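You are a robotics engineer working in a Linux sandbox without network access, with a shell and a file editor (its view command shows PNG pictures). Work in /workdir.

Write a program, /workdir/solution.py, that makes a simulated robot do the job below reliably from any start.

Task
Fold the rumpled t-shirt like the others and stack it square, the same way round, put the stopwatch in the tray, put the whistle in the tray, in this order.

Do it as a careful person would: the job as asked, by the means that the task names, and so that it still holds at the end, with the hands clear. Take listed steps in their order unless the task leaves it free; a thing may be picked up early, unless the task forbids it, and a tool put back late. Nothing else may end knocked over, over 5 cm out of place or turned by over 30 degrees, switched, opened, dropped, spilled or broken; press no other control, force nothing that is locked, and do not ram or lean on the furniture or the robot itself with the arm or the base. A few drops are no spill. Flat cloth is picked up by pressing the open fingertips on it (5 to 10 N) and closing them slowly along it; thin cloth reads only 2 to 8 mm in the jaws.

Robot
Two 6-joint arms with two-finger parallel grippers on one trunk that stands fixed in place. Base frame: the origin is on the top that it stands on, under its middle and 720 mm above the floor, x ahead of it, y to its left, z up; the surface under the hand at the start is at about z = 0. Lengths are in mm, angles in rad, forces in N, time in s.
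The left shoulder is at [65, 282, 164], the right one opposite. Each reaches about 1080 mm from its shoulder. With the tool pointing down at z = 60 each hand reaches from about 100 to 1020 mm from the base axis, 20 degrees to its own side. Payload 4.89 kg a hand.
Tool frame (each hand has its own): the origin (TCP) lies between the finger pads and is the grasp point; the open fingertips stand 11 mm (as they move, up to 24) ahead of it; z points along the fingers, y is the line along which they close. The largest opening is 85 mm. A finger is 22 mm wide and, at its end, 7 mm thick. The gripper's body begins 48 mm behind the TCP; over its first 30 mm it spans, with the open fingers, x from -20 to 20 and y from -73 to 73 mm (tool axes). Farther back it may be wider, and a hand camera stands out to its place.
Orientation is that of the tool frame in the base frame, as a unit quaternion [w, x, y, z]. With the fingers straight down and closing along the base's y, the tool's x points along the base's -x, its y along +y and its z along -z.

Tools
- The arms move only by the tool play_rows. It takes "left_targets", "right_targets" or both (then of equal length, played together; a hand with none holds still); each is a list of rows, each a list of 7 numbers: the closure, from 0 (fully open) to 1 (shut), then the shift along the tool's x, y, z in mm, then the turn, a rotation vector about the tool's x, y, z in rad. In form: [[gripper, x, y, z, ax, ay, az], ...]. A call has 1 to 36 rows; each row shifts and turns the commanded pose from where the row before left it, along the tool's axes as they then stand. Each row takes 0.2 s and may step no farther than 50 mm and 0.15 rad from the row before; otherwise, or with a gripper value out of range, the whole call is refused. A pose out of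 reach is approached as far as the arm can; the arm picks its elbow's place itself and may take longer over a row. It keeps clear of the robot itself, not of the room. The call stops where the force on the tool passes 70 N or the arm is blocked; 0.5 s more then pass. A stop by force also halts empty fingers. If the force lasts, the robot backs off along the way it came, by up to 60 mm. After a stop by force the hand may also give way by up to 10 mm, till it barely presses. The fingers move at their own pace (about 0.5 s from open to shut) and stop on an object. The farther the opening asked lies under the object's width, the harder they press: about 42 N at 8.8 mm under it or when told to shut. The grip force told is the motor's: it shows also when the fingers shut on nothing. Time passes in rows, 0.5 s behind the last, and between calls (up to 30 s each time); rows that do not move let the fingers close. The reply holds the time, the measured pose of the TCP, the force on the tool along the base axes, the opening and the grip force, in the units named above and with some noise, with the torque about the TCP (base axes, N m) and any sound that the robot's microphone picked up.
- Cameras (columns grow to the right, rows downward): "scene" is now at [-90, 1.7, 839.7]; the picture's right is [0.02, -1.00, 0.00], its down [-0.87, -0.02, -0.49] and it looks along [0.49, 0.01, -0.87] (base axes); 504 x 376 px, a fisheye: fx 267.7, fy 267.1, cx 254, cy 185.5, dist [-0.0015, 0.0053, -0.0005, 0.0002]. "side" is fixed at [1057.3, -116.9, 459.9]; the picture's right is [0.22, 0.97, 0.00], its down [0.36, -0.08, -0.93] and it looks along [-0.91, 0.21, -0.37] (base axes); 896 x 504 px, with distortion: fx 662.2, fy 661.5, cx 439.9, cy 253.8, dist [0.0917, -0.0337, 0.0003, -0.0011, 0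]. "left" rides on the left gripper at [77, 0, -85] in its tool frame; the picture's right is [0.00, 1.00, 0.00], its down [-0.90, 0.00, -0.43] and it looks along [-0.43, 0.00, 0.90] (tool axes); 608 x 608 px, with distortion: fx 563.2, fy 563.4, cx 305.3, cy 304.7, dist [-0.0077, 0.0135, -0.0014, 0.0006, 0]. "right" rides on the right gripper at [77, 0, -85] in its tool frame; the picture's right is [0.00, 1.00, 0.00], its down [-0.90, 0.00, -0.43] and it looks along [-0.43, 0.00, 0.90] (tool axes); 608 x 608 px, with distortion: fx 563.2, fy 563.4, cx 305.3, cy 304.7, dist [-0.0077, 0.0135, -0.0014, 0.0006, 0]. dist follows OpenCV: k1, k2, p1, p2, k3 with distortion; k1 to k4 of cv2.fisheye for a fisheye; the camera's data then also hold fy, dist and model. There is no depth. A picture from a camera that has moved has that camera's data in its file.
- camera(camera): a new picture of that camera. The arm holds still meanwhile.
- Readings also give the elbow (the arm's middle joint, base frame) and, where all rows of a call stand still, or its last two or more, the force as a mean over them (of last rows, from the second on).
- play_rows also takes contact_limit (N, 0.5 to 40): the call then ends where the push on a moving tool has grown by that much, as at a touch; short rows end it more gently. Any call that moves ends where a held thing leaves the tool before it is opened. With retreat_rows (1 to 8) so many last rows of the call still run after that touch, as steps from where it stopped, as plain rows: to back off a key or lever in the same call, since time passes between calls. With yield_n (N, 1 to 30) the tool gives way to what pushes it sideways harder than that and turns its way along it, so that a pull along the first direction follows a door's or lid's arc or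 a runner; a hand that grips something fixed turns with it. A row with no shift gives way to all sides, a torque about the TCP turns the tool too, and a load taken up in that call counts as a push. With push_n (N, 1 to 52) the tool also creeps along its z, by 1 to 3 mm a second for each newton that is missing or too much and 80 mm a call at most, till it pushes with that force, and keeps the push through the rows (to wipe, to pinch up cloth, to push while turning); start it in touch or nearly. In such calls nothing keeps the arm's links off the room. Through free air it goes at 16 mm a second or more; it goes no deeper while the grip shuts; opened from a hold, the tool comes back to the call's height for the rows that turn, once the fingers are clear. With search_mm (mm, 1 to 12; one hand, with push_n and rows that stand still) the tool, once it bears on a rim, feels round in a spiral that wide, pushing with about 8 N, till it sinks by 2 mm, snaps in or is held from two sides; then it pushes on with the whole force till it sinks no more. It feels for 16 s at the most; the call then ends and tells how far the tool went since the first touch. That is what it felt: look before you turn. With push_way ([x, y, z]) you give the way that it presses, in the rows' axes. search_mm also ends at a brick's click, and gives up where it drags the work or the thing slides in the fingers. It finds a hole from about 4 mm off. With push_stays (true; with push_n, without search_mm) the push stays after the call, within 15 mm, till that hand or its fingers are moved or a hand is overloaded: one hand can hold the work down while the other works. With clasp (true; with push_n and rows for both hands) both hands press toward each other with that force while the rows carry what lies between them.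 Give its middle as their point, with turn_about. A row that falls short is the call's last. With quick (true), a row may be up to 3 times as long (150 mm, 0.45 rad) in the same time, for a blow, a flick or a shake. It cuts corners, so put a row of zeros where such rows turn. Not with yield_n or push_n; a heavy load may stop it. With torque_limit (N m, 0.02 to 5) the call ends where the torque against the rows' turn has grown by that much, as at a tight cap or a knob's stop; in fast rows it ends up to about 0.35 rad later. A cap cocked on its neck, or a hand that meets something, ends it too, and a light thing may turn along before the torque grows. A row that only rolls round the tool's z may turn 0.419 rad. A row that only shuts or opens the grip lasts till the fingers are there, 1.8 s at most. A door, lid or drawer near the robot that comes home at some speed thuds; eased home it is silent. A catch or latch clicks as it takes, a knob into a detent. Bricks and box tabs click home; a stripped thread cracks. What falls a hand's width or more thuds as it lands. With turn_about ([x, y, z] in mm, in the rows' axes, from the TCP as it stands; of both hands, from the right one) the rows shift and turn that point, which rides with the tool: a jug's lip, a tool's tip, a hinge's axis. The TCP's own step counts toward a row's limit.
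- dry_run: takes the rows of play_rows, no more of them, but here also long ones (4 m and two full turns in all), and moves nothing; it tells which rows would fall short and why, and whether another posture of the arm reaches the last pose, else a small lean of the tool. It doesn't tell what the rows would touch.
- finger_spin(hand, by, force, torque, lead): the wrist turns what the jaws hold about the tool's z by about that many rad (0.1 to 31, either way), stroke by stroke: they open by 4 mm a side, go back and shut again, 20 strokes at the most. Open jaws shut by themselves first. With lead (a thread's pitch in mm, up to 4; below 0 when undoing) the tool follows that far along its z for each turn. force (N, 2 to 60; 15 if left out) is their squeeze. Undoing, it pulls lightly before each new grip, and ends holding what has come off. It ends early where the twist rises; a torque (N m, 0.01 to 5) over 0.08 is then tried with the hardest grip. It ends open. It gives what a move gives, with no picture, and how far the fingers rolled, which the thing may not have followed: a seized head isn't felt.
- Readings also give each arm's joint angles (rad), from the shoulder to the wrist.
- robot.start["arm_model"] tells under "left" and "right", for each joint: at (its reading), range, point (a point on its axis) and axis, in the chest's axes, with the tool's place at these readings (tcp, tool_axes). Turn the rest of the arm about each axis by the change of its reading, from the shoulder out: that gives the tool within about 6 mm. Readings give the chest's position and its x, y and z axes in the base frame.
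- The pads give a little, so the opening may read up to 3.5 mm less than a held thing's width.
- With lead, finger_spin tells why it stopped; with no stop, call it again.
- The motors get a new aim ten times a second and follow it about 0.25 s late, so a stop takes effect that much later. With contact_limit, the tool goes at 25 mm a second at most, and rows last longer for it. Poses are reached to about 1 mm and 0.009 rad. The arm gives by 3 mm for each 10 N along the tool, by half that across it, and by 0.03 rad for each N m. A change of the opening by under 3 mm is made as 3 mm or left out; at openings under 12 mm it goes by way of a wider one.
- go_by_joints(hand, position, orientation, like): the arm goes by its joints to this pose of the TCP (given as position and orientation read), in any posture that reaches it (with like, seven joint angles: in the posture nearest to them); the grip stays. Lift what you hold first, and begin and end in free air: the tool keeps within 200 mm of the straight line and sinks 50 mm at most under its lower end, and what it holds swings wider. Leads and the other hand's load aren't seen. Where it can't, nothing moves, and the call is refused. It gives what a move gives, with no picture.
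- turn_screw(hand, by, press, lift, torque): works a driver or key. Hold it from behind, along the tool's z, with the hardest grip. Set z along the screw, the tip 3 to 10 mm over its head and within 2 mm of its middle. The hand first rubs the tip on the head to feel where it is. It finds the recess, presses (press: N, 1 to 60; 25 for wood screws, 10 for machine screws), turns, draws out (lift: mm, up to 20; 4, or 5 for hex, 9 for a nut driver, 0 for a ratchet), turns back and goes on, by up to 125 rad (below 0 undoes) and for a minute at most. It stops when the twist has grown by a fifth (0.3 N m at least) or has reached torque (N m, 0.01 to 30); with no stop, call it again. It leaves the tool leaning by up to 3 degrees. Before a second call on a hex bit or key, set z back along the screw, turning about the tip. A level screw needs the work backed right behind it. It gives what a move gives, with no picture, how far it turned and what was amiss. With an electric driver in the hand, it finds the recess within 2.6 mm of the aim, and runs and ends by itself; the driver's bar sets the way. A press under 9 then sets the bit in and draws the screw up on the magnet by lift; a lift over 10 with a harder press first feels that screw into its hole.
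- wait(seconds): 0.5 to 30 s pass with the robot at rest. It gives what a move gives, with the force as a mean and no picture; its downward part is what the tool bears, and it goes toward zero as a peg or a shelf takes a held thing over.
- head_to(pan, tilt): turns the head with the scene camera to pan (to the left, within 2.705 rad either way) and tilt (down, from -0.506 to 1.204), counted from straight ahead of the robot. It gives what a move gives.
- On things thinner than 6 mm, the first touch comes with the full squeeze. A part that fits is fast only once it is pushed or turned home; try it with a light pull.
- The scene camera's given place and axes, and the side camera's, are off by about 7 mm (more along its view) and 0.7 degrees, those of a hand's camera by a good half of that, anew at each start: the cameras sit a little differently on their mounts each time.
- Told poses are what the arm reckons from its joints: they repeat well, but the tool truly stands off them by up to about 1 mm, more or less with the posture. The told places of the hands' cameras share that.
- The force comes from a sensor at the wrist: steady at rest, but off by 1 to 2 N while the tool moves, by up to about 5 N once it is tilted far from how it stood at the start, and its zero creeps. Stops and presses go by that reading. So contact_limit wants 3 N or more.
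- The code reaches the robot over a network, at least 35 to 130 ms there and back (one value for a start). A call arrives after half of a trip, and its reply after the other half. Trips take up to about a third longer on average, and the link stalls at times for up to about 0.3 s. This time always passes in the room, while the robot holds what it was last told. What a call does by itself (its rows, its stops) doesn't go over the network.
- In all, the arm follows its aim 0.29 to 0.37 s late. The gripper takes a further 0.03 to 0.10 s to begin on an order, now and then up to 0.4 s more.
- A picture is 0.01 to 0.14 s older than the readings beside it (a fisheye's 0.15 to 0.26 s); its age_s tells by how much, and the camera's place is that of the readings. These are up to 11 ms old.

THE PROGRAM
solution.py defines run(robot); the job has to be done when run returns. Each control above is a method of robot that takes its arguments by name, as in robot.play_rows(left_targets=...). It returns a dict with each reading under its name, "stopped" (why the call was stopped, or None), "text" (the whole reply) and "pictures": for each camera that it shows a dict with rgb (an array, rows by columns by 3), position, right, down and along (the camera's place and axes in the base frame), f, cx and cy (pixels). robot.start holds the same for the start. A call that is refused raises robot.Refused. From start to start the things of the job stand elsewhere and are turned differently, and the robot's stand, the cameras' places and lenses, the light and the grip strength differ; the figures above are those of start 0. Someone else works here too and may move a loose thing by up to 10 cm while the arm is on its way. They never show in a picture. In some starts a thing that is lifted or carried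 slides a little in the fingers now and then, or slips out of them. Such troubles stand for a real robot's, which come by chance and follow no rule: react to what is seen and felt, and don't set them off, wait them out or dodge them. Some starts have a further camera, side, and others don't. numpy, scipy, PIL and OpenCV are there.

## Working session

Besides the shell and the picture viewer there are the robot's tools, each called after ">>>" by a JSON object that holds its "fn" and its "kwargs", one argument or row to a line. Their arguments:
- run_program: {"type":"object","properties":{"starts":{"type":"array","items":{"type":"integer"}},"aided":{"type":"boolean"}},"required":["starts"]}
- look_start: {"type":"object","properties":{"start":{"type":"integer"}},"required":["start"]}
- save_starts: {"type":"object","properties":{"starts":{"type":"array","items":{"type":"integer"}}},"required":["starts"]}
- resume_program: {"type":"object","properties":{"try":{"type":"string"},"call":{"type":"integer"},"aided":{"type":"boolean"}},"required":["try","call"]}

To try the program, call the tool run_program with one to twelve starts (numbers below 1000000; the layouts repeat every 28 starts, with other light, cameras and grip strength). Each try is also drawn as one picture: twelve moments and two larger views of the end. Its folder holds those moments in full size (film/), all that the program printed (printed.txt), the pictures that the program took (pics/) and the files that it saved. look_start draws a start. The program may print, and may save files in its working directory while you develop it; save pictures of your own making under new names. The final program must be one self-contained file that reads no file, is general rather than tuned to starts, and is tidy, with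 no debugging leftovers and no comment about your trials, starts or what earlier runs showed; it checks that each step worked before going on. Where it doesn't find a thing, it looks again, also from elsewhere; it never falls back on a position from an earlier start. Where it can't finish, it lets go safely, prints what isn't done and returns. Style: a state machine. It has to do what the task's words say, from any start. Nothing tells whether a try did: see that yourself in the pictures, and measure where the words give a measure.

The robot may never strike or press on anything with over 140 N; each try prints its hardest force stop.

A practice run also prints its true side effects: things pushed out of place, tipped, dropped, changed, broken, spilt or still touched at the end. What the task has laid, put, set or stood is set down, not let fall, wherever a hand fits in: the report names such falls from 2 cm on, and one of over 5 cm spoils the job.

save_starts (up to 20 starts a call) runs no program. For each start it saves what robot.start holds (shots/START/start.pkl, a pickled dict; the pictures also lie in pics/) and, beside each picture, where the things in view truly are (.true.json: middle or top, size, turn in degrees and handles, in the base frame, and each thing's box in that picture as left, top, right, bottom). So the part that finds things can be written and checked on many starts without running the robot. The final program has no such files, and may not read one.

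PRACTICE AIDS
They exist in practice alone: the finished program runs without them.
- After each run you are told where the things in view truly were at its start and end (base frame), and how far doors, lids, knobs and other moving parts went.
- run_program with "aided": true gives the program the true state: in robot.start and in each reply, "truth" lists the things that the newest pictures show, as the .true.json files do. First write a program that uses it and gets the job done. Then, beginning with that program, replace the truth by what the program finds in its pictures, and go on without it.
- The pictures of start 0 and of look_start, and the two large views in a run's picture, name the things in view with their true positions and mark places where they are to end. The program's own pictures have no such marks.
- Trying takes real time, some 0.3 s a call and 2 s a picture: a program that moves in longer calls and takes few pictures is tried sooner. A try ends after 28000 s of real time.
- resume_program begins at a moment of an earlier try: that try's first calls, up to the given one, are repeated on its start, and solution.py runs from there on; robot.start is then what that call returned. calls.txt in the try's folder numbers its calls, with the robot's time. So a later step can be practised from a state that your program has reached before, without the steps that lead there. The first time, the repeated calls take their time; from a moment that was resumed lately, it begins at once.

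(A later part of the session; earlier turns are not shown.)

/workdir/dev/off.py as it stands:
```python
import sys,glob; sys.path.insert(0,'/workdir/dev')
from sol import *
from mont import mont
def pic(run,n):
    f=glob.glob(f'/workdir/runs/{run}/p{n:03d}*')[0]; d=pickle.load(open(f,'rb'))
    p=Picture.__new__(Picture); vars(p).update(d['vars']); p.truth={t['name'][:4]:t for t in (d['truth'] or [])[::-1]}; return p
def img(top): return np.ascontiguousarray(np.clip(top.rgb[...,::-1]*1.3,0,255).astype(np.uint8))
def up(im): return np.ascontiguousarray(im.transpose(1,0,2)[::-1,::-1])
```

```bash
cd /workdir; cat src/p4_shirt.py
```

```text
# ---------------------------------------------------------------- the shirt's pattern

# Pattern points are (down from the collar's tips, to the left of the middle line).
HALF_PATTERN = [(12, 0), (10, 32), (0, 57), (13, 72), (49, 158), (126, 268), (214, 209), (208, 172),
                (482, 170), (482, 0)]
PATTERN = np.array(HALF_PATTERN + [(v, -u) for v, u in HALF_PATTERN[-2:0:-1]], np.float32)
SHIRT_LENGTH, HALF_BODY, SHIRT_AREA = 482.0, 171.0, cv2.contourArea(PATTERN)
GEAR, WAIST, SIDE_FOLD = np.array([145.0, 0.0]), 243.0, 108.0
PILE_TOP, PILE_LENGTH, PILE_WIDTH = 41.0, 244.0, 215.0


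def resample(outline, spacing):
    """Evenly spaced points on a closed outline, and its outward normals there."""
    if cv2.contourArea(outline.astype(np.float32), True) < 0:
        outline = outline[::-1]
    closed = np.vstack([outline, outline[:1]])
    run = np.append(0, np.cumsum(norm(np.diff(closed, axis=0))))
    points = np.stack([np.interp(np.arange(0, run[-1], spacing), run, column) for column in closed.T], 1)
    along = np.roll(points, -1, 0) - np.roll(points, 1, 0)
    return points, along[:, ::-1] * [1, -1] / (norm(along)[:, None] + 1e-9)


RIM, RIM_NORMALS = resample(PATTERN, 4)
RIM_TREE = cKDTree(np.hstack([RIM, 20 * RIM_NORMALS]))


class Placement(namedtuple("Placement", "origin angle")):
    """A frame on the table. The pattern's has its origin between the collar's tips and heads to the hem."""

    @property
    def axes(self):
        return np.array([unit(self.angle), unit(self.angle + 90)])

    def world(self, points):
        return self.origin + np.asarray(points) @ self.axes

    def pattern(self, points):
        return (np.asarray(points) - self.origin) @ self.axes.T

    @staticmethod
    def of(blob):
        return Placement(blob.centre, blob.angle)

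    @staticmethod
    def putting(point, place, angle):
        return Placement(place - Placement(0, angle).world(point), angle)


# An edge to hang the shirt by: how doubtful it is, two places to pinch, the heading to lay it toward so that
# the chest is up, the heading of the collar from that one, and how far the shirt hangs down.
Edge = namedtuple("Edge", "name doubt points toward collar depth")

# The shirt folded in half: the pattern set square to the fold, and how far down it the top and the fold are.
Halved = namedtuple("Halved", "placement top fold")


class Shirt:
    """The loose shirt as seen from above, with the pattern fitted to those parts of it that lie flat."""

    def __init__(self, blob):
        self.blob = blob
        self.logo = find_logo(blob)
        self.rim, self.normals = resample(blob.outline, 7)
        if self.logo:
            starts = [Placement.putting(GEAR, self.logo.centre, self.logo.angle)]
        else:
            starts = [Placement.putting(middle, blob.points.mean(0), angle) for angle in range(0, 360, 20)
                      for middle in ((230, 0), (180, 50), (180, -50), (260, 70), (260, -70))]
        spreads = (20, 15, 12, 10, 8, 8) if self.logo else (60, 45, 35, 25, 20, 15, 12, 10, 8, 8)
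        self.placement = max((self.fitted(start, spreads) for start in starts), key=self.agreement)
        self.match = self.agreement(self.placement)

    def nearest(self, placement):
        local = placement.pattern(self.rim)
        return local, *RIM_TREE.query(np.hstack([local, 20 * self.normals @ placement.axes.T]))

    def fitted(self, placement, spreads, around=None):
        """The placement drawn onto the outline; with `around`, mainly onto its part near that pattern point."""
        for spread in spreads:
            local, apart, index = self.nearest(placement)
            goals, normals, weights = RIM[index], RIM_NORMALS[index], np.exp(-0.5 * (apart / (spread + 5))**2)
            if self.logo:
                local = np.vstack([local, placement.pattern([self.logo.centre] * 2)])
                goals, normals = np.vstack([goals, GEAR, GEAR]), np.vstack([normals, np.eye(2)])
                weights = np.append(weights, [15, 15])
            pivot = GEAR if around is None else np.array(around)
            if around is not None:
                weights = weights * np.exp(-0.5 * (norm(goals - pivot) / 110)**2)
            arm = (local - pivot) / 100
            slopes = np.column_stack([normals, arm[:, 0] * normals[:, 1] - arm[:, 1] * normals[:, 0]])
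            weighted = slopes.T * weights
            step = np.linalg.solve(weighted @ slopes + np.eye(3), weighted @ dot(local - goals, normals))
            angle = placement.angle + math.degrees(step[2] / 100)
            placement = Placement.putting(pivot, placement.world(pivot + step[:2]), angle)
        return placement

    def agreement(self, placement):
        """The share of the pattern's outline that the shirt's follows, less what sticks out of it."""
        local, apart, _ = self.nearest(placement)
        outside = sum(cv2.pointPolygonTest(PATTERN, tuple(point), True) < -25 for point in local)
        return (np.exp(-0.5 * (apart / 14)**2).sum() - outside) * 7 / (4 * len(RIM))

    def near(self, point):
        return self.fitted(self.placement, (25, 18, 12, 8, 8), point)

    def flatness(self, point, radius=80):
        """The share of the pattern's outline around a point that the shirt's follows."""
        wanted = self.near(point).world(RIM[norm(RIM - point) < radius])
        return np.mean(cKDTree(self.rim).query(wanted)[0] < 11)

    def shoulder(self, across):
        """A place to pinch just inside the top edge, so far to the left of the middle line."""
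        local = self.near((60, across))
        return self.blob.edge(local.world((120, across)), -local.axes[0], 120) + 15 * local.axes[0]

    def waist(self, side):
        """A place to pinch just inside this side, on the line where the shirt is folded in half."""
        middle, outward = self.placement.world((WAIST, 0)), side * self.placement.axes[1]
        return self.blob.edge(middle, outward, HALF_BODY) - 20 * outward

    def edges(self):
        """The edges whose two corners can be made out."""
        angle = self.placement.angle + (0 if self.logo else 180)
        shoulders, sleeves, hems = {}, {}, {}
        for side in (1, -1):
            shoulder, sleeve, hem = (40 * (1 - self.flatness((down, side * across), 60))
                                     for down, across in ((40, 125), (100, 225), (SHIRT_LENGTH, HALF_BODY)))
            corner = self.placement.world((SHIRT_LENGTH, side * HALF_BODY))
            tip = self.blob.tip(corner, unit(self.placement.angle + side * 35))
            shoulders[side], hems[side] = (shoulder, self.shoulder(side * 145)), (hem + norm(tip - corner) / 3, tip)
            sleeves[side] = (sleeve, self.shoulder(side * 194)) if sleeve < 18 else (shoulder + 20, shoulders[side][1])
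        for name, ends, dislike, turn, collar, depth in (
                ("top", sleeves.values(), 0, 180, 0, 410),
                ("hem", hems.values(), 35, 0, 180, 455),
                ("left", (shoulders[1], hems[1]), 30, 90, None, 410),
                ("right", (shoulders[-1], hems[-1]), 30, -90, None, 410)):
            doubts, points = zip(*ends)
            note("  edge", name, np.array(doubts))  #DEV
            if max(doubts) < 70:
                yield Edge(name, sum(doubts) + dislike, points, angle + turn, collar, depth)

    def lies_open(self, leeway):
        """Whether the shirt lies chest up with its body flat; a sleeve may be turned under."""
        collar, hem = self.flatness((10, 0), 120), self.flatness((SHIRT_LENGTH, 0), 150)
        sides = [norm(self.waist(side) - self.placement.world((WAIST, 0))) for side in (1, -1)]
        sleeves = [self.flatness((150, side * 240), 70) for side in (1, -1)]  #DEV
        note("  flat", collar, hem, np.array(sides), "share", self.blob.area / SHIRT_AREA, "creases", self.blob.creases(), np.array(sleeves))  #DEV
        return (self.logo and hem > (0.3 if collar > 0.55 else 0.7) and min(sides) > 138 - 6 * leeway
                and self.blob.area > 0.87 * SHIRT_AREA and self.blob.creases() < 0.05)

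    def as_halved(self, leeway):
        """The shirt's measures if it is folded straight across to about the pile's length, else None."""
        if not self.logo or not 0.42 < self.blob.area / SHIRT_AREA < 0.65 or self.blob.creases() > 0.08:
            return None

        def ends(placement, way):
            starts = placement.world([(150, across) for across in (-110, -55, 0, 55, 110)])
            return np.array([self.blob.edge(start, way * placement.axes[0]) for start in starts])

        fold = ends(self.placement, 1)
        square = Placement.putting((100, 0), self.placement.world((100, 0)), heading(fold[-1] - fold[0]) - 90)
        tops, folds = (square.pattern(ends(square, way))[:, 0] for way in (-1, 1))
        note("  halved", tops, folds, "turn", wrap(square.angle - self.placement.angle), wrap(square.angle - self.logo.angle), "creases", self.blob.creases())  #DEV
        straight = np.ptp(folds) < 14 + leeway and abs(wrap(square.angle - self.placement.angle)) < 11
        sized = abs(folds.mean() - tops.min() - PILE_LENGTH) < 22 + leeway
        flush = tops.min() > -12 - leeway and tops.max() < 45
        return Halved(square, tops.min(), folds.mean()) if straight and sized and flush else None


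def is_neat_stack(top, pile):
    """Whether the shirt on top lies chest up, smooth, square and within the pile's edges."""
    blob = next((blob for blob in top.blobs(top.blue(), 30000) if top.sample(blob.mask, pile.origin)), None)
    logo = blob and find_logo(blob)
    if not logo:
        return False
    outline = pile.pattern(blob.outline)
    overhang = (np.abs(outline) - (PILE_LENGTH / 2, PILE_WIDTH / 2)).max()
    off = np.abs(pile.pattern(logo.centre) + (PILE_LENGTH / 2, 0) - GEAR).max()
    square = abs(wrap(logo.angle - pile.angle)) < (30 if len(blob.cut_off()) else 12)
    note("  STACK", outline.min(0), outline.max(0), "logo", pile.pattern(logo.centre), wrap(logo.angle - pile.angle), "fill", blob.fill, "creases", blob.creases())  #DEV
    # The bare pile lies lower than the plane of this view, so it looks shorter than it is.
    covered = np.ptp(outline[:, 0]) > PILE_LENGTH - 9
    return covered and square and overhang < 28 and off < 28 and blob.creases() < 0.08
```

```bash
cd /workdir; cat src/p5_skills.py
```

```text
# ---------------------------------------------------------------- looking and handling

LANE_START = 275.0


def pair(centre, z, ahead, span, pitch=0.0, weight=1.0):
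    """A station for two hands abreast, the first on the left as seen toward `ahead`."""
    aside = unit(ahead + 90) * span / 2
    return Station(at_height([centre + aside, centre - aside], z), ahead, pitch, weight)


def and_off(stations):
    """The stations, and two more that take the fingers on past the last one and up."""
    tips, ahead, pitch, _ = stations[-1]
    return stations + [Station(tips + at_height(30 * unit(ahead), z), ahead, pitch, weight)
                       for z, weight in ((16, 1), (64, 0.2))]


def abreast(points, toward):
    """The middle of two points, the heading square to their line that is nearest to `toward`, and their span."""
    line = points[0] - points[1]
    return np.mean(points, 0), toward + wrap(heading(line) + 90 - toward, 180), norm(line)


def lifting(points, toward, over, height, ahead, span):
    """Stations from a pinch at two points up to a height over another place, turning from `toward` to `ahead`."""
    centre, start, apart = abreast(points, toward)
    return [pair(centre, 0, start, apart, 0, UPRIGHT)] + [
        pair(centre + (over - centre) * share, height * rise, start + wrap(ahead - start) * share,
             apart + (span - apart) * rise, 0, 0.3)
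        for share, rise in ((0.15, 0.3), (0.45, 0.65), (0.75, 0.9), (1, 1))]


class Laying(namedtuple("Laying", "end ahead depth span pitch", defaults=(0.0,))):
    """Cloth that hangs `depth` below two hands is laid down behind them while they go `ahead` to `end`."""

    @property
    def start(self):
        return self.end - (self.depth + 20) * unit(self.ahead)

    def lowering(self):
        course = ((self.depth + 10, 0.3), (self.depth / 2, 0.5), (22, 2), (0, 4))
        end, ahead = self.end, self.ahead
        return and_off([pair(end - back * unit(ahead), max(back, 8), ahead, self.span, self.pitch, weight)
                        for back, weight in course])


class Senses:
    """Takes the cameras where they can see, and finds things with them."""

    def __init__(self, robot, arms):
        self.robot, self.arms = robot, arms
        self.table_edge = self.adjoined = None
        self.unreached = []
        self.count = 0  #DEV

    def picture(self, camera):
        reply = self.robot.camera(camera=camera)
        self.count += 1  #DEV
        self.truth = reply.get("truth")  #DEV
        note("  picture", self.count, camera)  #DEV
        pickle.dump({"vars": vars(Picture(camera, reply["pictures"][camera], self.arms)), "truth": self.truth}, open(f"p{self.count:03d}_{STATE[0]}_{camera}.pkl", "wb"))  #DEV
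        return Picture(camera, reply["pictures"][camera], self.arms)

    def peek(self):  #DEV
        self.picture("side" if "side" in self.robot.start["pictures"] else "scene")  #DEV
#DEV
    def overview(self):
        """The table as the head sees it."""
        pan, tilt = self.arms.reading["head pan, tilt"]
        if abs(pan) > 0.05 or abs(tilt - 1.1) > 0.05:
            self.arms.reading = self.robot.head_to(pan=0.0, tilt=1.1)
        picture = self.picture("scene")
        if self.table_edge is None:
            self.table_edge, self.adjoined = find_table_edge(TopView((450, -600), (860, 600), 3.0, 0).add(picture))
            Postures.fence = self.table_edge + 40 if self.adjoined else math.inf
        return TopView((-70, -800), (self.table_edge + 10, 800), 3.0, 15).add(picture)

    def view(self, points, z, top=None, hands=HANDS):
        """A top view of the plane around the points by a hand's camera, or one more picture added to `top`."""
        arms, points, alone = self.arms, at_height(points, z), len(hands) == 1
        plans = {}
        for hand in hands:
            other = postures_at(OTHER[hand], arms.idle_aims(OTHER[hand])[:1 if alone else None])
            plans[hand] = plan_view(hand, points, arms.posture(hand), other, self.unreached + (top.eyes if top else []))
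        hand = min(hands, key=lambda name: plans[name][1])
        place, frame = plans[hand][0]
        try:
            if alone:
                arms.travel({hand: (place, frame, WIDE)}, alone)
            else:
                arms.send(hand, (place, frame, WIDE), points=points)
        except Setback:
            self.unreached.append(place + frame @ CAMERA_PLACE)
            raise
        low, high = points.min(0)[:2], points.max(0)[:2]
        margin, step = (150, 1.0) if (high - low).max() < 240 else (300, 2.0)
        return (top or TopView(low - margin, high + margin, step, z)).add(self.picture(hand))

    def sightings(self, finder, z, hint, side):
        """Places where a thing may be: where it last was, where the head sees it, where a hand's camera does."""
        if hint is not None:
            yield hint
        for arms_aside in (False, True):
            if arms_aside:
                self.arms.rest(3)
            thing = finder(self.overview())
            if thing:
                yield thing.centre
        for x, y in ((380, 480), (330, 180), (220, -30), (200, 280), (220, 640), (500, 200), (430, -250), (430, -600)):
            thing = finder(self.view(rectangle((x, y * side), 0, 330, 380), z))
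            if thing:
                yield thing.centre

    def locate(self, name, finder, size, z, hint=None, side=1):
        """A thing as seen whole and from close by."""
        for place in self.sightings(finder, z, hint, side):
            top = None
            for hidden_share in (0.08, 0.25, 0.4):
                top = self.view(rectangle(place, 0, size, size), z, top)
                thing = finder(top)
                if thing is None or thing.centre[0] > self.table_edge:
                    break
                near = norm(thing.centre - place) < 60
                if near and len(thing.cut_off()) < hidden_share * len(thing.outline):
                    note("  found", name, thing.centre, thing.angle, thing.length, thing.width)  #DEV
                    return thing
                place, top = thing.centre, top if near else None
        raise Setback(f"the {name} wasn't found")


class Cloth:
    """Pinching, stretching and letting go of cloth."""

    def __init__(self, arms):
        self.arms = arms

    def plan(self, stations, holding=None):
        way = plan_way(stations, self.arms.rolls(), holding or {})  #DEV
        note("  plan", way.grips, "spare", float(way.spare), "cost", way.cost)  #DEV
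        return way  #DEV
        return plan_way(stations, self.arms.rolls(), holding or {})

    def pinch(self, way, station, gap, only=None):
        """Presses the open fingertips on the cloth at the way's first station and closes them along it."""
        arms = self.arms
        if way.spare < -20:
            raise Setback("the arms have no room to take the shirt there")
        tips = {hand: np.array(tip) for (hand, _), tip in zip(way.grips, station.tips) if only in (None, hand)}
        frames = {hand: way.poses[0][hand][1] for hand in tips}

        def at(height, width):
            return {hand: (tool_place(tips[hand] + height * UP, frames[hand], width), frames[hand], width)
                    for hand in tips}

        if len(way.grips) == 1:
            (hand, aim), = at(85, gap).items()
            arms.send(hand, aim, [poses[hand] for poses in way.poses])
        else:
            arms.travel(at(60, gap), alone=bool(only))
        unloaded = {hand: arms.force(hand)[2] for hand in tips}
        arms.move(at(20, gap), at(8, gap), at(3, gap), at(0, gap))
        for _ in range(4):
            missing = {hand: 7.5 - arms.force(hand)[2] + unloaded[hand] for hand in tips}
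            if max(map(abs, missing.values())) < 3:
                break
            tips = {hand: tips[hand] - np.clip(0.35 * missing[hand], -8, 3) * UP for hand in tips}
            arms.move(at(0, gap))
        shares = np.linspace(0, 1, max(5, math.ceil(gap / 8.5)) + 1)[1:-1]
        closing = [at(1.5 * share, gap * (1 - share)) for share in shares]
        arms.move(*closing, *(at(height, 0) for height in (2.3, 3.4, 2.3, 3.4)))
        self.check_hold(tips)

    def check_hold(self, hands):
        if min(self.arms.opening(hand) for hand in hands) < 0.8:
            raise Setback("a hand has no cloth in it")

    def carry(self, poses, **pace):
        self.arms.carry(poses, **pace)
        self.check_hold(poses[0])

    def stretch(self, way, laying, most):
        """Draws the hands apart till the cloth between them begins to pull; gives the laying with that span."""
        hands, apart = [hand for hand, _ in way.grips], at_height(unit(laying.ahead + 90), 0)
        span, pulls = laying.span, []
        while True:
            pulls.append((self.arms.force(hands[1]) - self.arms.force(hands[0])) @ apart / 2)
            if span + 10 > most or pulls[-1] > min(3.2, np.median([0.8] + pulls[:-1]) + 1.4):
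                note("  stretch", span, np.array(pulls))  #DEV
                return laying._replace(span=span - np.clip(3 * (pulls[-1] - 1.5), 0, 25))
            self.arms.move({**self.arms.shifted(hands[:1], 10 * apart), **self.arms.shifted(hands[1:], -10 * apart)})
            self.check_hold(hands)
            span += 20

    def pat(self, station, gap=24.0):
        """Presses lightly on the cloth, if a hand has room there."""
        for way in sorted((self.plan([station], {0: (hand,)}) for hand in HANDS), key=lambda way: way.cost):
            (hand, (_, frame)), = way.poses[0].items()
            place = tool_place(np.array(station.tips[0]), frame, gap)
            if way.spare > 0:
                with contextlib.suppress(NoWay):
                    self.arms.send(hand, (place + 65 * UP, frame, gap), [(place, frame)])
                    self.arms.move({hand: (place, frame)}, contact_limit=6.0)
                    self.arms.move({hand: (place + 80 * UP, frame)})
                    return

    def lay(self, way, laying):
        way = self.plan(laying.lowering(), dict(enumerate(way.grips)))
        self.carry(way.poses[:-2], speed=36, sway=3)
        self.release(way)

    def release(self, way):
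        """Opens a little and draws the fingers off the cloth, through the way's last two stations."""
        laid, off, up = ({hand: (*pose, 26.0) for hand, pose in poses.items()} for poses in way.poses[-3:])
        opening = [{hand: blend(laid[hand], off[hand], share) for hand in laid} for share in (0.15, 0.3)]
        self.arms.move(*opening, off, up)


# ---------------------------------------------------------------- planning a small thing's move

# A grip closes at an angle to the thing's length and so far along it, from a gap down to a width
# that may read as little as `least`.
Grip = namedtuple("Grip", "angle along gap width least dislike")
Item = namedtuple("Item", "name finder outline height grips")
ITEMS = (Item("stopwatch", find_stopwatch, ((-33, 0, 33), (-23, 23)), 20.0,
              (Grip(90, 0, 70, 46, 38, 0), Grip(90, 0, 57, 46, 38, 5), Grip(0, 0, 85, 66, 57, 16))),
         Item("whistle", find_whistle, ((-11, 12, 35), (-11, 11)), 18.0,
              (Grip(80, 0, 46, 22, 5, 0), Grip(100, 0, 46, 22, 5, 0), Grip(80, 0, 32, 22, 5, 5),
               Grip(100, 0, 32, 22, 5, 5), Grip(0, 12, 70, 47, 40, 8))))
GRIP_HEIGHT, CARRY_HEIGHT, LOOKS = 3.0, 48.0, (130.0, 50.0)

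# How a grip may be set off the thing's middle to keep off a wall, in shares of the play between gap and width.
NUDGES = np.array([(0, 0)] + [share * unit(way) for share in (0.13, 0.26) for way in range(0, 360, 30)])

Box = namedtuple("Box", "placement length width top bottom", defaults=(-100.0,))
MAST_FOOT = [Box(Placement(np.zeros(2), 0), 86, 86, 42), Box(Placement(np.zeros(2), 0), 164, 50, 100, 82)]

# The poses of a move lead from the grip to the tray's floor; `idle` is the other hand's aim meanwhile.
Move = namedtuple("Move", "cost hand grip manner poses idle")


def tray_walls(tray):
    corners = rectangle(tray.centre, tray.angle, TRAY_LENGTH - 3, TRAY_WIDTH - 3)[::2]
    return [Box(Placement((a + b) / 2, heading(b - a)), norm(b - a), 3, TRAY_RIM)
            for a, b in zip(corners, np.roll(corners, 1, 0))]


def gripper_hull(gap):
    """Points on the outside of the gripper and its camera, in the tool frame."""
    levels = [(11, gap / 2 + 7, 20), (11, gap / 2 + 9, 5), (12, gap / 2 + 14, -12), (14, gap / 2 + 22, -30),
              (20, gap / 2 + 30, -50), (20, gap / 2 + 30, -75), (20, gap / 4, -50), (36, 22, -90), (36, 22, -130)]
    points = [(a * x, b * y, z) for x, y, z in levels for a in (1, -1) for b in (1, -1)]
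    return np.array(points + list(itertools.product((58, 98), (-22, 22), (-82, -112))))


def clearance(points, boxes):
    """How far the nearest of the points (..., n, 3) keeps from the boxes."""
    least = np.inf
    for placement, length, width, top, bottom in boxes:
        along, across = np.moveaxis(np.abs(placement.pattern(points[..., :2])) - (length / 2, width / 2), -1, 0)
        beyond = np.stack([along, across, np.maximum(points[..., 2] - top, bottom - points[..., 2])], -1)
        least = np.minimum(least, (norm(np.maximum(beyond, 0)) + np.minimum(beyond.max(-1), 0)).min(-1))
    return least


def tightness(postures, hull, boxes):
    """The cost of each posture for lack of room, for the arm and for the gripper's hull."""
    room = clearance(postures.places[:, None] + hull @ postures.frames.swapaxes(1, 2), boxes)
    return crowding(postures.spare - 5) + crowding(2 * room - 8) + 20 * (room < 1)


def plan_move(arms, item, thing, tray, obstacles, biases):
    """The roomiest way to take a thing to the tray; `biases` count against a grip or a manner (hand, flipped, lean)."""
    boxes = MAST_FOOT + tray_walls(tray) + obstacles
    spots = np.array(list(itertools.product((-42, -30, -18, 18, 30, 42), (-14, 0, 14), range(0, 360, 45))), float)
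    places = Placement.of(tray).world(spots[:, :2])
    outline = Placement.of(thing).world(list(itertools.product(*item.outline)))
    body = np.vstack([at_height(outline, 0), at_height(outline, item.height)])
    options, rolls = [], arms.rolls()
    for grip, hand, flipped, lean in itertools.product(item.grips, HANDS, (0, 1), range(-60, 61, 12)):
        frame = finger_frames(thing.angle + grip.angle, lean, 0, flipped)
        closing = np.vstack([gripper_hull(gap) for gap in range(grip.gap, grip.width - 14, -7)])
        middles = thing.centre + grip.along * unit(thing.angle) + (grip.gap - grip.width) * NUDGES
        nudged = tool_place(at_height(middles, GRIP_HEIGHT), frame, grip.width)
        place = nudged[np.argmax(np.minimum(clearance(nudged[:, None] + closing @ frame.T, boxes), 9))]
        taking = Postures(hand, place - np.outer((0, *LOOKS), frame[:, 2]), [frame] * 3)
        slant = math.degrees(math.acos(-frame[2] @ CAMERA_AXES[2] / norm(CAMERA_AXES[2])))
        cost = (grip.dislike + biases[grip] + biases[hand, flipped, lean] + (lean / 22)**2 + max(0, slant - 40) / 3
                + 0.3 * abs(taking.joints[0, 5] - rolls[hand]) + crossing(hand, place) / 2
                + tightness(taking, closing, boxes).max())
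        options.append((cost, hand, grip, (hand, flipped, lean), [(place, frame)], None))
    best = Move(150.0, *[None] * 5)
    for option in map(Move._make, sorted(options, key=lambda option: option[0])):
        if option.cost >= best.cost:
            break
        (hand, flipped, lean), (place, frame), width = option.manner, option.poses[0], option.grip.width
        load = (body - place) @ frame
        turns = wrap(tray.angle + spots[:, 2] - thing.angle - option.grip.angle)
        frames = finger_frames(tray.angle + spots[:, 2], lean, 0, flipped)
        setting = Postures(hand, tool_place(at_height(places, GRIP_HEIGHT + TRAY_FLOOR), frames, width), frames)
        costs = option.cost + np.abs(turns) / 120 + 3 * (np.abs(spots[:, 0]) < 25)
        costs += tightness(setting, np.vstack([gripper_hull(width + 12), load]), boxes)
        for k in np.argsort(costs)[:6]:
            if costs[k] < best.cost:
                moves = carryings(arms, option._replace(cost=costs[k]), load, setting.places[k], turns[k], boxes)
                best = min(best, *moves, key=lambda move: move.cost)
    if best.hand is None:
        raise Setback(f"no hand can take the {item.name} to the tray")
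    return best


def carryings(arms, move, load, goal, turn, boxes):
    """The move with its way from the grip to a goal: low and straight, low and bent away from the robot, or high."""
    (place, frame), = move.poses
    shares = np.linspace(0, 1, 9)
    frames = Rotation.from_euler("z", turn * shares[:, None], degrees=True).as_matrix() @ frame
    aims = arms.idle_aims(OTHER[move.hand])
    idle = postures_at(OTHER[move.hand], aims)
    for bend, height in ((0, CARRY_HEIGHT), (40, CARRY_HEIGHT), (90, CARRY_HEIGHT), (30, PILE_TOP + 70)):
        lifted = place + height * frame[:, 2] / frame[2, 2]
        places = np.linspace(lifted, at_height(goal, lifted[2]), len(shares))
        places += np.outer(4 * shares * (1 - shares), (bend, 0, 0))
        poses = [(place, frame), *zip(places, frames), (goal, frames[-1])]
        way = postures_at(move.hand, poses + [(place - LOOKS[0] * frame[:, 2], frame), (goal + 110 * UP, frames[-1])])
        gaps = np.minimum(way.gaps(idle), idle.gaps(way).T).min(0)
        cost = move.cost + bend / 100 + (height - TRAY_RIM) / 8 + crowding(gaps.max() - 5)
        cost += tightness(way, np.vstack([gripper_hull(move.grip.width), load]), boxes)[1:].max()
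        cost += 500 * (np.abs(np.diff(way.joints[:len(poses), 5])).max() > 2.6)
        yield move._replace(cost=cost, poses=poses, idle=aims[np.argmax(np.minimum(gaps, 30))])
```

```bash
cd /workdir; cat src/p6_job.py src/p9_dev.py
```

```text
# ---------------------------------------------------------------- the job

GOALS = {"t-shirt": "neatly on its pile", "stopwatch": "in the tray", "whistle": "in the tray"}

# For each state: how often it may be entered, and the state that follows a setback in it.
STATES = {
    "survey": (3, "survey"),
    "inspect": (30, "inspect"),
    "hang_out": (7, "inspect"),
    "spread": (16, "inspect"),
    "halve": (8, "inspect"),
    "stack": (5, "inspect"),
    "pat_down": (5, "check_stack"),
    "check_stack": (8, "check_stack"),
    "unstack": (3, "inspect"),
    "look_over": (16, "look_over"),
    "pick_up": (12, "look_over"),
    "set_down": (12, "look_over"),
}


class Job:
    """A state machine: each state does one step, checks it and names the state that follows."""

    def __init__(self, robot):
        self.arms = Arms(robot)
        self.senses = Senses(robot, self.arms)
        self.cloth = Cloth(self.arms)
        self.entered = Counter()
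        self.done = set()
        self.side = self.table_side = self.lane = self.collar_way = None
        self.pile = self.shirt = self.halved = self.shirt_area = None
        self.spreads, self.trailed, self.folded = [], False, False
        self.tray = self.item = self.thing = self.obstacles = self.move = None
        self.last_seen, self.biases = {}, {item: Counter() for item in ITEMS}

    def run(self):
        state = "survey"
        while state != "done" and self.entered[state] < STATES[state][0]:
            self.entered[state] += 1
            STATE[0] = state  #DEV
            note("STATE", state, self.arms.reading["time"])  #DEV
            if self.arms.reading["time"] > LIMIT and "t-shirt" not in self.done and state in ("hang_out", "spread", "unstack"): break  #DEV
            try:
                state = getattr(self, state)()
            except (Setback, ValueError, IndexError, cv2.error, self.arms.robot.Refused) as setback:
                if not isinstance(setback, Setback): note("CRASH", __import__("traceback").format_exc())  #DEV
                note("SETBACK", setback)  #DEV
                print(f"Setback in {state}: {setback}")
                self.let_go()
                if isinstance(setback, Cramped):
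                    self.withdraw()
                state = STATES[state][1]
        self.withdraw()
        for name, goal in GOALS.items():
            if name not in self.done:
                print(f"Not done: the {name} isn't {goal}")

    def withdraw(self):
        """Takes both hands to rest, together or else one after the other."""
        for hands in (HANDS, ["left"], ["right"], HANDS):
            with contextlib.suppress(Setback):
                self.arms.travel({hand: self.resting_aim(hand) for hand in hands}, alone=True)
                if hands == HANDS:
                    return

    def resting_aim(self, hand):
        """An arm whose shoulder hangs over the pile swings far out, to get it off the shirt."""
        over_pile = self.pile and norm((SHOULDER * MIRROR[hand])[:2] - self.pile.centre) < 300
        return self.arms.resting_aims(hand)[-1 if over_pile else 2]

    def let_go(self):
        """Sets down whatever the hands hold, opens them and lifts them clear."""
        arms = self.arms
        shut = [hand for hand in HANDS if arms.aim[hand][2] == 0]
        for _ in range(3 if shut else 0):
            with contextlib.suppress(Setback):
                if self.item:
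                    self.put_back(shut[0])
                else:
                    self.lower_cloth(shut)
                break
        for hand in HANDS:
            if arms.aim[hand][0][2] < TRAVEL_HEIGHT or hand in shut:
                gap, back = min(WIDE, arms.opening(hand) + 20), -arms.aim[hand][1][:, 2]
                with contextlib.suppress(Setback):
                    arms.move(*(arms.shifted([hand], distance * back, gap) for distance in (1, 2, 4, 100)))

    def put_back(self, hand):
        """Takes a small thing that is still in the hand back to where it lay."""
        arms, poses = self.arms, self.move.poses
        self.last_seen[self.item] = arms.aim[hand][0][:2]
        if arms.opening(hand) > 2:
            self.last_seen[self.item] = poses[0][0][:2]
            reached = np.argmin([norm(place - arms.aim[hand][0]) for place, _ in poses[:-1]])
            if reached:
                arms.move(*({hand: pose} for pose in poses[reached:0:-1]), speed=30)
                arms.move({hand: poses[0]}, contact_limit=5.0)

    def lower_cloth(self, hands):
        """Brings cloth that hangs from a hand down over the lane."""
        arms = self.arms
        holding = [hand for hand in hands if arms.opening(hand) > 0.8 and arms.aim[hand][0][2] > 90]
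        if holding:
            places = np.array([arms.aim[hand][0] for hand in hands])
            shift = at_height(self.lane_point(0.5) - places.mean(0)[:2], 0)
            self.shirt_area = rectangle(self.lane_point(0.5), 0, 450, 560)
            arms.move(*(arms.shifted(hands, shift + rise * UP) for rise in (60, 70 - places[:, 2].min())), speed=36)
            for hand in holding:
                arms.move(arms.shifted([hand], (65 - arms.aim[hand][0][2]) * UP))

    # -------- finding the shirt

    def survey(self):
        """Finds the pile and the heap, and picks a free lane of the table beside the pile to work in."""
        self.pile = self.senses.locate("pile", find_pile, 300, 30)
        middle = next(self.senses.sightings(self.loose_cloth, 15, None, 1), None)
        if middle is None:
            raise Setback("the shirt wasn't found")
        self.side = 1 if middle[1] > self.pile.centre[1] else -1
        self.arms.rest(3)
        top = self.senses.overview()
        self.table_side = find_table_side(top.pictures[0], self.side) or max(500, self.side * middle[1] + 450)
        Postures.wall = self.side, self.table_side + 85
        things = [self.pile] + [finder(top) for finder in (find_tray, find_stopwatch, find_whistle)]
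        points = np.vstack([thing.outline for thing in things if thing and self.side * (thing.centre - middle)[1] < 0])
        needed = self.side * points[:, 1] + np.where(points[:, 0] > LANE_START + 30, 300, 265)
        out = needed[points[:, 0] > LANE_START - 65].max(initial=min(190, self.table_side - 430))
        self.lane = self.side * min(out, self.table_side - 290)
        self.collar_way = 180 if abs(wrap(self.pile.angle)) < 90 else 0
        self.shirt_area = rectangle(middle, 0, 320, 320)
        note("  lane", self.lane, "edge", self.senses.table_edge, "side", self.table_side, VAR)  #DEV
        return "inspect"

    def lane_point(self, share, aside=0.0):
        """A point in the lane, from its near end (0) to its far end (1), so far away from the pile."""
        far = self.senses.table_edge - (70 if self.senses.adjoined else 25)
        return np.array([LANE_START + share * (far - LANE_START), self.lane + self.side * aside])

    def laying(self, ahead, depth, span, margin=0.0):
        """A laying in the lane that keeps off any adjoining table."""
        if ahead == 0:
            end = self.lane_point(1) - (margin, 0)
        elif ahead == 180:
            beyond = self.lane_point(1)[0] + (20 if self.senses.adjoined else 95)
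            end = np.array([min(LANE_START + margin, beyond - depth - 20), self.lane])
        else:
            end = self.lane_point(0.5) + (depth / 2 - 10) * unit(ahead)
        return Laying(end + (0, self.side * margin), ahead, depth, span)

    def loose_cloth(self, top):
        off_pile = top.distance_to(top.inside(self.pile.outline)) > 14
        blobs = top.blobs(morph(top.blue() & off_pile, cv2.MORPH_OPEN, 5 / top.step), 6000)
        return next((blob for blob in blobs if self.is_on_table(blob.points.mean(0))), None)

    def is_on_table(self, point):
        return point[0] < self.senses.table_edge and (self.table_side is None or self.side * point[1] < self.table_side)

    def look_at_shirt(self, z=7):
        """The shirt as it lies off the pile, or None."""
        elsewhere = (rectangle(place, 0, 450, 450) for place in self.senses.sightings(self.loose_cloth, z, None, 1))
        for area in itertools.chain([self.shirt_area], elsewhere):
            top = self.senses.view(area, z)
            blob = self.loose_cloth(top)
            if blob:
                break
        else:
            return None
        for _ in range(2):
            hidden = blob.cut_off()
            if len(hidden) * top.step < 25:
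                break
            self.senses.view(rectangle((hidden.min(0) + hidden.max(0)) / 2, 0, *(np.ptp(hidden, axis=0) + 200)), z, top)
            blob = self.loose_cloth(top) or blob
        self.shirt_area = rectangle(blob.centre, blob.angle, blob.length + 30, blob.width + 30)
        return Shirt(blob)

    def inspect(self):
        """Looks at how far the shirt has come and picks the next step."""
        self.shirt = shirt = self.look_at_shirt()
        if shirt is None:
            return "check_stack" if self.entered["stack"] else "survey"
        draw(self.shirt, self.senses)  #DEV
        self.halved = shirt.as_halved(leeway=3 * (self.entered["halve"] - 1))
        if self.halved:
            truth(self, "halved")  #DEV
            return "stack"
        turned = abs(wrap(shirt.placement.angle + 180 - self.collar_way))
        if shirt.lies_open(leeway=np.clip(self.entered["spread"] - 1, 0, 2)) and turned < 115:
            return "halve"
        if self.folded or len(self.spreads) > 3:
            return "hang_out"
        if shirt.blob.area < 0.36 * SHIRT_AREA or shirt.match < (0.15 if shirt.logo else 0.25):
            return "hang_out"
        return "spread"

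    def clear_of_pile(self, point):
        """The point, or the nearest one on the shirt where the fingers won't land on the pile."""
        points = np.vstack([point, self.shirt.blob.points[::3]])
        clear = points[cKDTree(self.pile.points[::3]).query(points)[0] > 38]
        return clear[np.argmin(norm(clear - point))] if len(clear) else point

    # -------- opening it out

    def hang_out(self):
        """Opens the heap out, beginning with the corner that sticks out farthest."""
        blob = self.shirt.blob
        middle = blob.points.mean(0)
        hull = blob.outline[cv2.convexHull(blob.outline.astype(np.float32), returnPoints=False)[:, 0]]
        tips = [self.clear_of_pile(blob.tip(point, unit(heading(point - middle)))) for point in hull]
        tips.sort(key=lambda tip: self.side * tip[1] if self.trailed else -norm(tip - middle))
        return self.open_out(tips, 0, (*middle, 260))

    def unstack(self):
        """Takes a badly stacked shirt off the pile, to fold it anew."""
        corners = rectangle(self.pile.centre, self.pile.angle, 160, 150)[::2]
        tips = sorted(corners, key=lambda tip: norm(tip - self.lane_point(0)))
        return self.open_out(tips, PILE_TOP + 6, (*(tips[0] + self.lane_point(0)) / 2, 520))

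    def open_out(self, tips, z, lifted):
        """Hangs the shirt by the first tip in reach, takes its lowest corner too, and lays it down between the two."""
        cloth, side = self.cloth, self.side
        self.spreads, self.trailed, self.folded = [], False, False
        first, room = "left" if side > 0 else "right", self.table_side - 90 - side * self.lane
        trail = [Station([(*self.lane_point(0.5, min(aside, room)), height)], twist) for aside, height, twist
                 in ((-215, 680, 70), (-215, 600, 70), (-95, 555, 70), (85, 440, 70), (235, 280, 35), (325, 170, 0))]
        for tip in tips:
            across = wrap(heading(tip - lifted[:2]) + 90, 180)
            stations = [Station([(*tip, z)], across, 0, UPRIGHT), Station([lifted], across * 0.6)]
            way = cloth.plan(stations + trail, {0: (first,)})
            if way.spare > 5:
                break
        cloth.pinch(way, stations[0], 56)
        cloth.carry(way.poses[1:3], speed=48, sway=2)
        self.senses.peek()  #DEV
        cloth.carry(way.poses[3:])

        held = trail[-1].tips[0]
        trailing = rectangle(self.lane_point(0.5, -100), 0, 240, 300)
        tail = self.loose_cloth(self.senses.view(trailing, 8, hands=[OTHER[first]]))
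        truth(self, "tail")  #DEV
        tip = tail and self.clear_of_pile(tail.tip(self.lane_point(0.5, -215), np.array([0, -side]), 300))
        if tail is None or norm(tip - held[:2]) < 340:
            self.trailed, self.shirt_area = True, rectangle(self.lane_point(0.5, 150), 0, 300, 480)
            self.arms.move(self.arms.shifted([first], (0, -30 * side, -150)), speed=30)
            raise Setback("the shirt didn't hang by a corner")
        ahead = 180 - self.collar_way
        laying, order = self.laying(ahead, 330, 430, margin=38), -side if ahead else side
        if ahead == 0 and not self.senses.adjoined:
            # In a lane that is far out, the shirt is laid askew so that both arms have room at its top edge.
            skew = np.clip((side * self.lane - 220) / 8, 0, 15)
            laying = laying._replace(end=laying.end + (2.4 * skew, 0), ahead=side * skew)
        stations = [Station([held, (*tip, 0)][::order], ahead, 0, UPRIGHT),
                    pair(self.lane_point(0.5, 38), 270, ahead, 430), pair(laying.start, 390, laying.ahead, 430)]
        holding = {int(order < 0): (first, (way.grips[0][1] + bool(ahead)) % 2)}
        way = cloth.plan(stations + laying._replace(span=520).lowering(), holding)
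        note("  tail tip", tip)  #DEV
        cloth.pinch(way, stations[0], 50, only=OTHER[first])
        cloth.carry(way.poses[1:len(stations)])
        return self.lay(way, cloth.stretch(way, laying, 550))

    def lay(self, way, laying):
        self.senses.peek()  #DEV
        middle = laying.end - unit(laying.ahead) * (laying.depth / 2 - 10)
        self.shirt_area = rectangle(middle, laying.ahead, laying.depth + 70, max(laying.span, 490) + 70)
        self.cloth.lay(way, laying)
        return "inspect"

    def spread(self):
        """Hangs the shirt by the two corners of its clearest edge and lays it out, chest up."""
        cloth, options = self.cloth, []
        for edge in sorted(self.shirt.edges(), key=lambda edge: edge.doubt):
            if FORCE_SIDE and self.entered["spread"] == 1 and edge.name == "top": continue  #DEV
            points = [self.clear_of_pile(point) for point in edge.points]
            aheads = (180, 0) if edge.collar is None else ((self.collar_way + edge.collar) % 360, 90, -90)
            repeated = (45 if self.spreads[-1:] == [edge.name] else 5) * self.spreads.count(edge.name)
            for ahead in aheads:
                doubt = edge.doubt + 10 * (ahead != aheads[0]) + repeated
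                if abs(wrap(ahead - edge.toward)) < 125 and all(option[0] > doubt for option in options):
                    laying = self.laying(ahead, edge.depth, np.clip(norm(points[0] - points[1]), 200, 420))
                    stations = lifting(points, edge.toward, laying.start, edge.depth + 40, ahead, laying.span)
                    way = cloth.plan(stations + laying.lowering())
                    options.append((doubt + way.cost + 100 * (way.spare < -5), edge.name, way, stations, laying))
        options = [option for option in options if option[2].spare > -20]
        if not options:
            return "hang_out"
        _, name, way, stations, laying = min(options, key=lambda option: option[0])
        self.spreads.append(name)
        note("  spread", name, stations[0].tips, "from", stations[0].ahead, "ahead", laying.ahead)  #DEV
        cloth.pinch(way, stations[0], 42)
        cloth.carry(way.poses[1:len(stations)])
        return self.lay(way, cloth.stretch(way, laying, 440))

    # -------- folding it

    def halve(self):
        """Hangs the shirt by the line across its middle and lays it down with the lower half underneath."""
        cloth, shirt, ahead = self.cloth, self.shirt, 180 - self.collar_way
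        points = [shirt.waist(side) for side in (1, -1)]
        end = self.lane_point(0.45) + PILE_LENGTH / 2 * unit(ahead)
        laying = Laying(end, ahead, WAIST + 8, norm(points[0] - points[1]) + 12, -30)
        stations = lifting(points, shirt.placement.angle, laying.start, WAIST + 45, ahead, laying.span)
        way = cloth.plan(stations + laying.lowering())
        cloth.pinch(way, stations[0], 32)
        self.folded = True
        cloth.carry(way.poses[1:len(stations)])
        return self.lay(way, laying)

    def stack(self):
        """Hangs the halved shirt by one fold line and lays it to and fro on the pile, both sides underneath."""
        self.pile = self.senses.locate("pile", find_pile, 300, 30, self.pile.centre)
        cloth, options = self.cloth, [self.stacking(side) for side in (1, -1)]
        way, stations = min(zip(map(cloth.plan, options), options), key=lambda option: option[0].cost)
        note("  stack from", stations[0].tips, "side", 1 if stations is options[0] else -1)  #DEV
        cloth.pinch(way, stations[0], 42)
        cloth.carry(way.poses[1:6])
        self.senses.peek()  #DEV
        truth(self, "hang")  #DEV
        cloth.carry(way.poses[6:9], speed=28, sway=3)
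        cloth.carry(way.poses[9:-2], speed=28, sway=2)
        cloth.release(way)
        return "pat_down"

    def stacking(self, side):
        """The stations for stacking the shirt by the fold line on this side."""
        flat, top, fold = self.halved
        middle, span = fold / 2 + 11, fold - 66
        pile = Placement.putting(((top + fold) / 2 + 4 - middle, 0), self.pile.centre, self.pile.angle)
        centre, start, ahead = flat.world((middle, side * SIDE_FOLD)), flat.angle + 90 * side, pile.angle + 90 * side
        raised, over = flat.world((middle, -side * 50)), pile.world((0, side * 65))
        before = np.array([max(over[0], LANE_START + 90), over[1]])
        stations = [pair(centre, 0, start, span, 0, UPRIGHT), pair((centre + raised) / 2, 130, start, span, 0, 0.3)]
        stations += [pair(place, z, start + wrap(ahead - start) * turned, span + 4, 0, 0.3) for place, z, turned
                     in ((raised, 350, 0), ((raised + before) / 2, 430, 0.6), (before, 430, 1), (over, 425, 1))]
        course = ((65, 345, 0, 0.3), (-25, 262, 0, 0.3), (-118, 231, 0, 0.5), (-114, 206, 0, 0.5),
                  (-11, 102, -15, 1), (64, 34, -30, 2), (90, 16, -30, 4))
        return and_off(stations + [pair(pile.world((0, side * across)), PILE_TOP + z, ahead, span + 4, *tilt)
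                                   for across, z, *tilt in course])

    def pat_down(self):
        """Flattens the two corners where the folds cross."""
        frame = Placement.of(self.pile)
        for corner in frame.world([(90, -80), (90, 80)]):
            self.cloth.pat(Station([(*corner, PILE_TOP + 6)], frame.angle, 0, UPRIGHT))
        return "check_stack"

    def check_stack(self):
        """Looks at the pile from above; a shirt that isn't neat is folded anew."""
        frame = Placement.of(self.pile)
        top = self.senses.view(rectangle(frame.origin, frame.angle, 360, 340), PILE_TOP + 18)
        truth(self, "end")  #DEV
        self.senses.peek()  #DEV
        if FORCE_UNSTACK and not self.entered["unstack"]: is_neat_stack(top, frame); return "unstack"  #DEV
        if is_neat_stack(top, frame):
            self.done.add("t-shirt")
        elif self.entered["unstack"] < 2:
            return "unstack"
        return "look_over"

    # -------- the small things

    def look_over(self):
        """Looks into the tray, and finds the first thing that isn't in it yet."""
        self.tray = self.senses.locate("tray", find_tray, 210, TRAY_RIM, self.tray and self.tray.centre, -self.side)
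        frame = Placement.of(self.tray)
        floor = self.tray.top.at_level(TRAY_FLOOR + 14)
        floor.seen &= floor.inside(rectangle(frame.origin, frame.angle, TRAY_LENGTH, TRAY_WIDTH))
        self.obstacles = [Box(Placement.of(self.pile), PILE_LENGTH + 6, PILE_WIDTH + 6, PILE_TOP + 32)]
        for item in ITEMS:
            self.item, hint = item, self.last_seen.get(item)
            self.done.discard(item.name)
            thing = (item.finder(floor)
                     or self.senses.locate(item.name, item.finder, 130, item.height / 2, hint, -self.side))
            note("  inside?", item.name, frame.pattern(thing.centre))  #DEV
            if (np.abs(frame.pattern(thing.outline)) > (TRAY_LENGTH / 2 + 3, TRAY_WIDTH / 2 + 3)).any():
                self.thing = thing
                return "pick_up"
            self.done.add(item.name)
            self.obstacles.append(Box(Placement.of(thing), thing.length, thing.width, TRAY_FLOOR + 20))
        return "done"

    def pick_up(self):
        """Comes down over the thing, looking again on the way, and grips it."""
        arms, item = self.arms, self.item
        self.move = move = plan_move(arms, item, self.thing, self.tray, self.obstacles, self.biases[item])
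        note("  move", move.cost, move.manner, move.grip, move.poses[-1][0])  #DEV
        hand, frame = move.hand, move.poses[0][1]
        place, gap = move.poses[0][0], move.grip.gap
        self.biases[item].update({move.manner: 6, move.grip: 2})
        for distance in LOOKS:
            arms.travel({hand: (place - distance * frame[:, 2], frame, WIDE), OTHER[hand]: move.idle})
            top = TopView(self.thing.centre - 170, self.thing.centre + 170, 1.0, item.height / 2)
            seen = item.finder(top.add(self.senses.picture(hand)))
            self.last_seen[item] = (seen or self.thing).centre
            if seen: note("  seen", seen.centre, seen.angle, seen.length, seen.width, [t["centre"] + [t["yaw"]] for t in self.senses.truth or [] if t["name"] == item.name])  #DEV
            if (seen is None or norm(seen.centre - self.thing.centre) > 14
                    or abs(wrap(seen.angle - self.thing.angle, 180)) > 20):
                raise Setback(f"the {item.name} is no longer where it was")
            place = move.poses[0][0] + at_height(seen.centre - self.thing.centre, 0)
        arms.move({hand: (place - 38 * frame[:, 2], frame, gap)}, {hand: (place - 30 * frame[:, 2], frame, gap)})
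        if arms.move({hand: (place, frame, gap)}, contact_limit=6.0) and norm(arms.aim[hand][0] - place) > 5:
            raise Setback(f"the fingers met something above the {item.name}")
        arms.move(arms.shifted([hand], gap=move.grip.width + 6), arms.shifted([hand], gap=0))
        self.check_grip()
        return "set_down"

    def check_grip(self):
        if not self.move.grip.least < self.arms.opening(self.move.hand) < self.move.grip.width + 1.7:
            raise Setback(f"the {self.item.name} isn't well in the hand")

    def set_down(self):
        """Carries the thing low to the tray, lowers it till it bears on the floor, and lets go."""
        arms, hand = self.arms, self.move.hand
        _, *way, (place, frame) = self.move.poses
        arms.carry([{hand: pose} for pose in way], speed=30, sway=2)
        self.check_grip()
        top = TopView(self.tray.centre - 170, self.tray.centre + 170, 1.0, TRAY_RIM).add(self.senses.picture(hand))
        note("  tray mismatch", tray_mismatch(top, self.tray))  #DEV
        if tray_mismatch(top, self.tray) > 0.12 * self.entered["set_down"]:
            raise Setback("the tray is no longer where it was")
        touched = arms.move({hand: (place - 3 * UP, frame)}, contact_limit=4.0)
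        note("  touched", touched, arms.aim[hand][0][2] - place[2])  #DEV
        if arms.aim[hand][0][2] > place[2] + 16:
            raise Setback(f"the {self.item.name} met something above the tray's floor")
        gap = min(WIDE, arms.opening(hand) + 13)
        arms.move(arms.shifted([hand], 0.8 * UP * touched), arms.shifted([hand], 0.8 * UP * touched, gap),
                  *(arms.shifted([hand], z * UP, gap) for z in (4, 20, 110)))
        self.last_seen[self.item] = place[:2]
        return "look_over"


def run(robot):
    Job(robot).run()
#DEV
#DEV
STATE = [""]  #DEV
FORCE_SIDE = FORCE_UNSTACK = False  #DEV
def draw(shirt, senses):  #DEV
    top = shirt.blob.top  #DEV
    im = np.ascontiguousarray(np.clip(top.rgb[..., ::-1] * 1.25, 0, 255).astype(np.uint8))  #DEV
    cv2.polylines(im, [top.cells(shirt.placement.world(PATTERN))], True, (0, 255, 0) if shirt.logo else (0, 0, 255))  #DEV
    c = top.cells(shirt.blob.centre)  #DEV
    im = cv2.getRectSubPix(im, (280, 320), (float(c[0]), float(c[1])))  #DEV
    cv2.imwrite(f"d{senses.count:03d}_{STATE[0]}.png", im.transpose(1, 0, 2)[::-1, ::-1])  #DEV
    t = [t for t in senses.truth or [] if "rumpled" in t["name"]]  #DEV
    note("  SHIRT area", int(shirt.blob.area), "box", shirt.blob.centre, shirt.blob.length, shirt.blob.width, "match", shirt.match, "logo", bool(shirt.logo), shirt.placement.origin, shirt.placement.angle, *[(x["neck"], x["top_z"], x["lies_open"]) for x in t])  #DEV
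import os, random  #DEV
VAR = {k: random.SystemRandom().choice(v) for k, v in dict().items()}  #DEV
def truth(job, tag):  #DEV
    for t in job.senses.truth or []:  #DEV
        if "rumpled" in t["name"]:  #DEV
            K = np.array(t["own_corners"]); note("  T", tag, "hem apart", float(norm(K[0] - K[1])), K.astype(int).tolist(), t["neck"], t["top_z"], t["corners"])  #DEV
LIMIT = 800  #DEV
```

```bash
cd /workdir; sed -n 80,100p runs/045_start1000/calls.txt | cut -c1-200; cat runs/045_start1000/pics/093_left.json; cat dev/st.py; cat runs/045_start1010/printed.txt; ls runs/045_start1010/film
```

```text
80 185.8 s play_rows
81 185.8 s camera
82 187.1 s play_rows
83 187.2 s camera
84 188.3 s play_rows
85 190.2 s play_rows
86 192.3 s play_rows
87 195.7 s play_rows
88 195.8 s camera
89 198.6 s play_rows
90 200.7 s play_rows
91 203.2 s play_rows
92 203.2 s camera
93 203.8 s camera
94 206.8 s play_rows
95 206.9 s camera
96 211.9 s play_rows
97 211.9 s camera
98 213.2 s play_rows
99 213.2 s camera
100 214.4 s play_rows
{"position": [511.6, 259.3, 541.4], "right": [-0.5011, -0.8655, -0.0012], "down": [-0.8655, 0.501, -0.0071], "along": [0.0067, -0.0026, -1.0], "f": 563.2, "cx": 305.3, "cy": 304.7, "fy": 563.4, "dist": [-0.0077, 0.0135, -0.0014, 0.0006, 0], "model": "radial", "age_s": 0.015}"""st.py RUNPREFIX: final stacks, top view aligned on the pile + side crop"""
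import sys,glob,re,os; sys.path.insert(0,'/workdir/dev')
from off import *
ims=[]
for d in sorted(sum([glob.glob(f'/workdir/runs/{r}*') for r in sys.argv[1].split(',')],[]),key=lambda x:(x[:17],int(x.split('start')[1]))):
    log=open(d+'/log.txt').read()
    m=re.findall(r'found pile \[(.*?), (.*?)\] (\S+)',log)
    if not m: continue
    x,y,a=map(float,m[-1]); fr=Placement(np.array([x,y]),a)
    for f in sorted(glob.glob(d+'/p*check_stack*pkl')):
        p=pic(os.path.basename(d),int(os.path.basename(f)[1:4]))
        if 'side' in f or 'scene' in f:
            if 'scene' in f or len(sys.argv)<3: continue
            px,_=p.project(at_height(rectangle(fr.origin,a,270,250),50)); c=(px.min(0)+px.max(0))/2; w=int(np.ptp(px[:,0]))
            im=cv2.resize(cv2.getRectSubPix(np.ascontiguousarray(p.rgb[...,::-1]),(w,w),tuple(map(float,c))),(340,340))
        else:
            top=TopView((-170,-170),(170,170),1.0,0); top.grid=at_height(fr.world(top.grid[...,:2]),59); top.add(p)
            im=img(top); cv2.rectangle(im,(170-122,170-107),(170+122,170+107),(0,255,0)); im=np.ascontiguousarray(im.transpose(1,0,2))
        cv2.putText(im,os.path.basename(d),(3,13),0,0.45,(0,255,255),1); ims.append(im)
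mont(ims,5 if len(sys.argv)<3 else 4,'/workdir/v/a.png')
00_0s.png
01_11s.png
02_38s.png
03_56s.png
04_76s.png
05_93s.png
06_119s.png
07_154s.png
08_189s.png
09_197s.png
10_222s.png
11_252s.png
```

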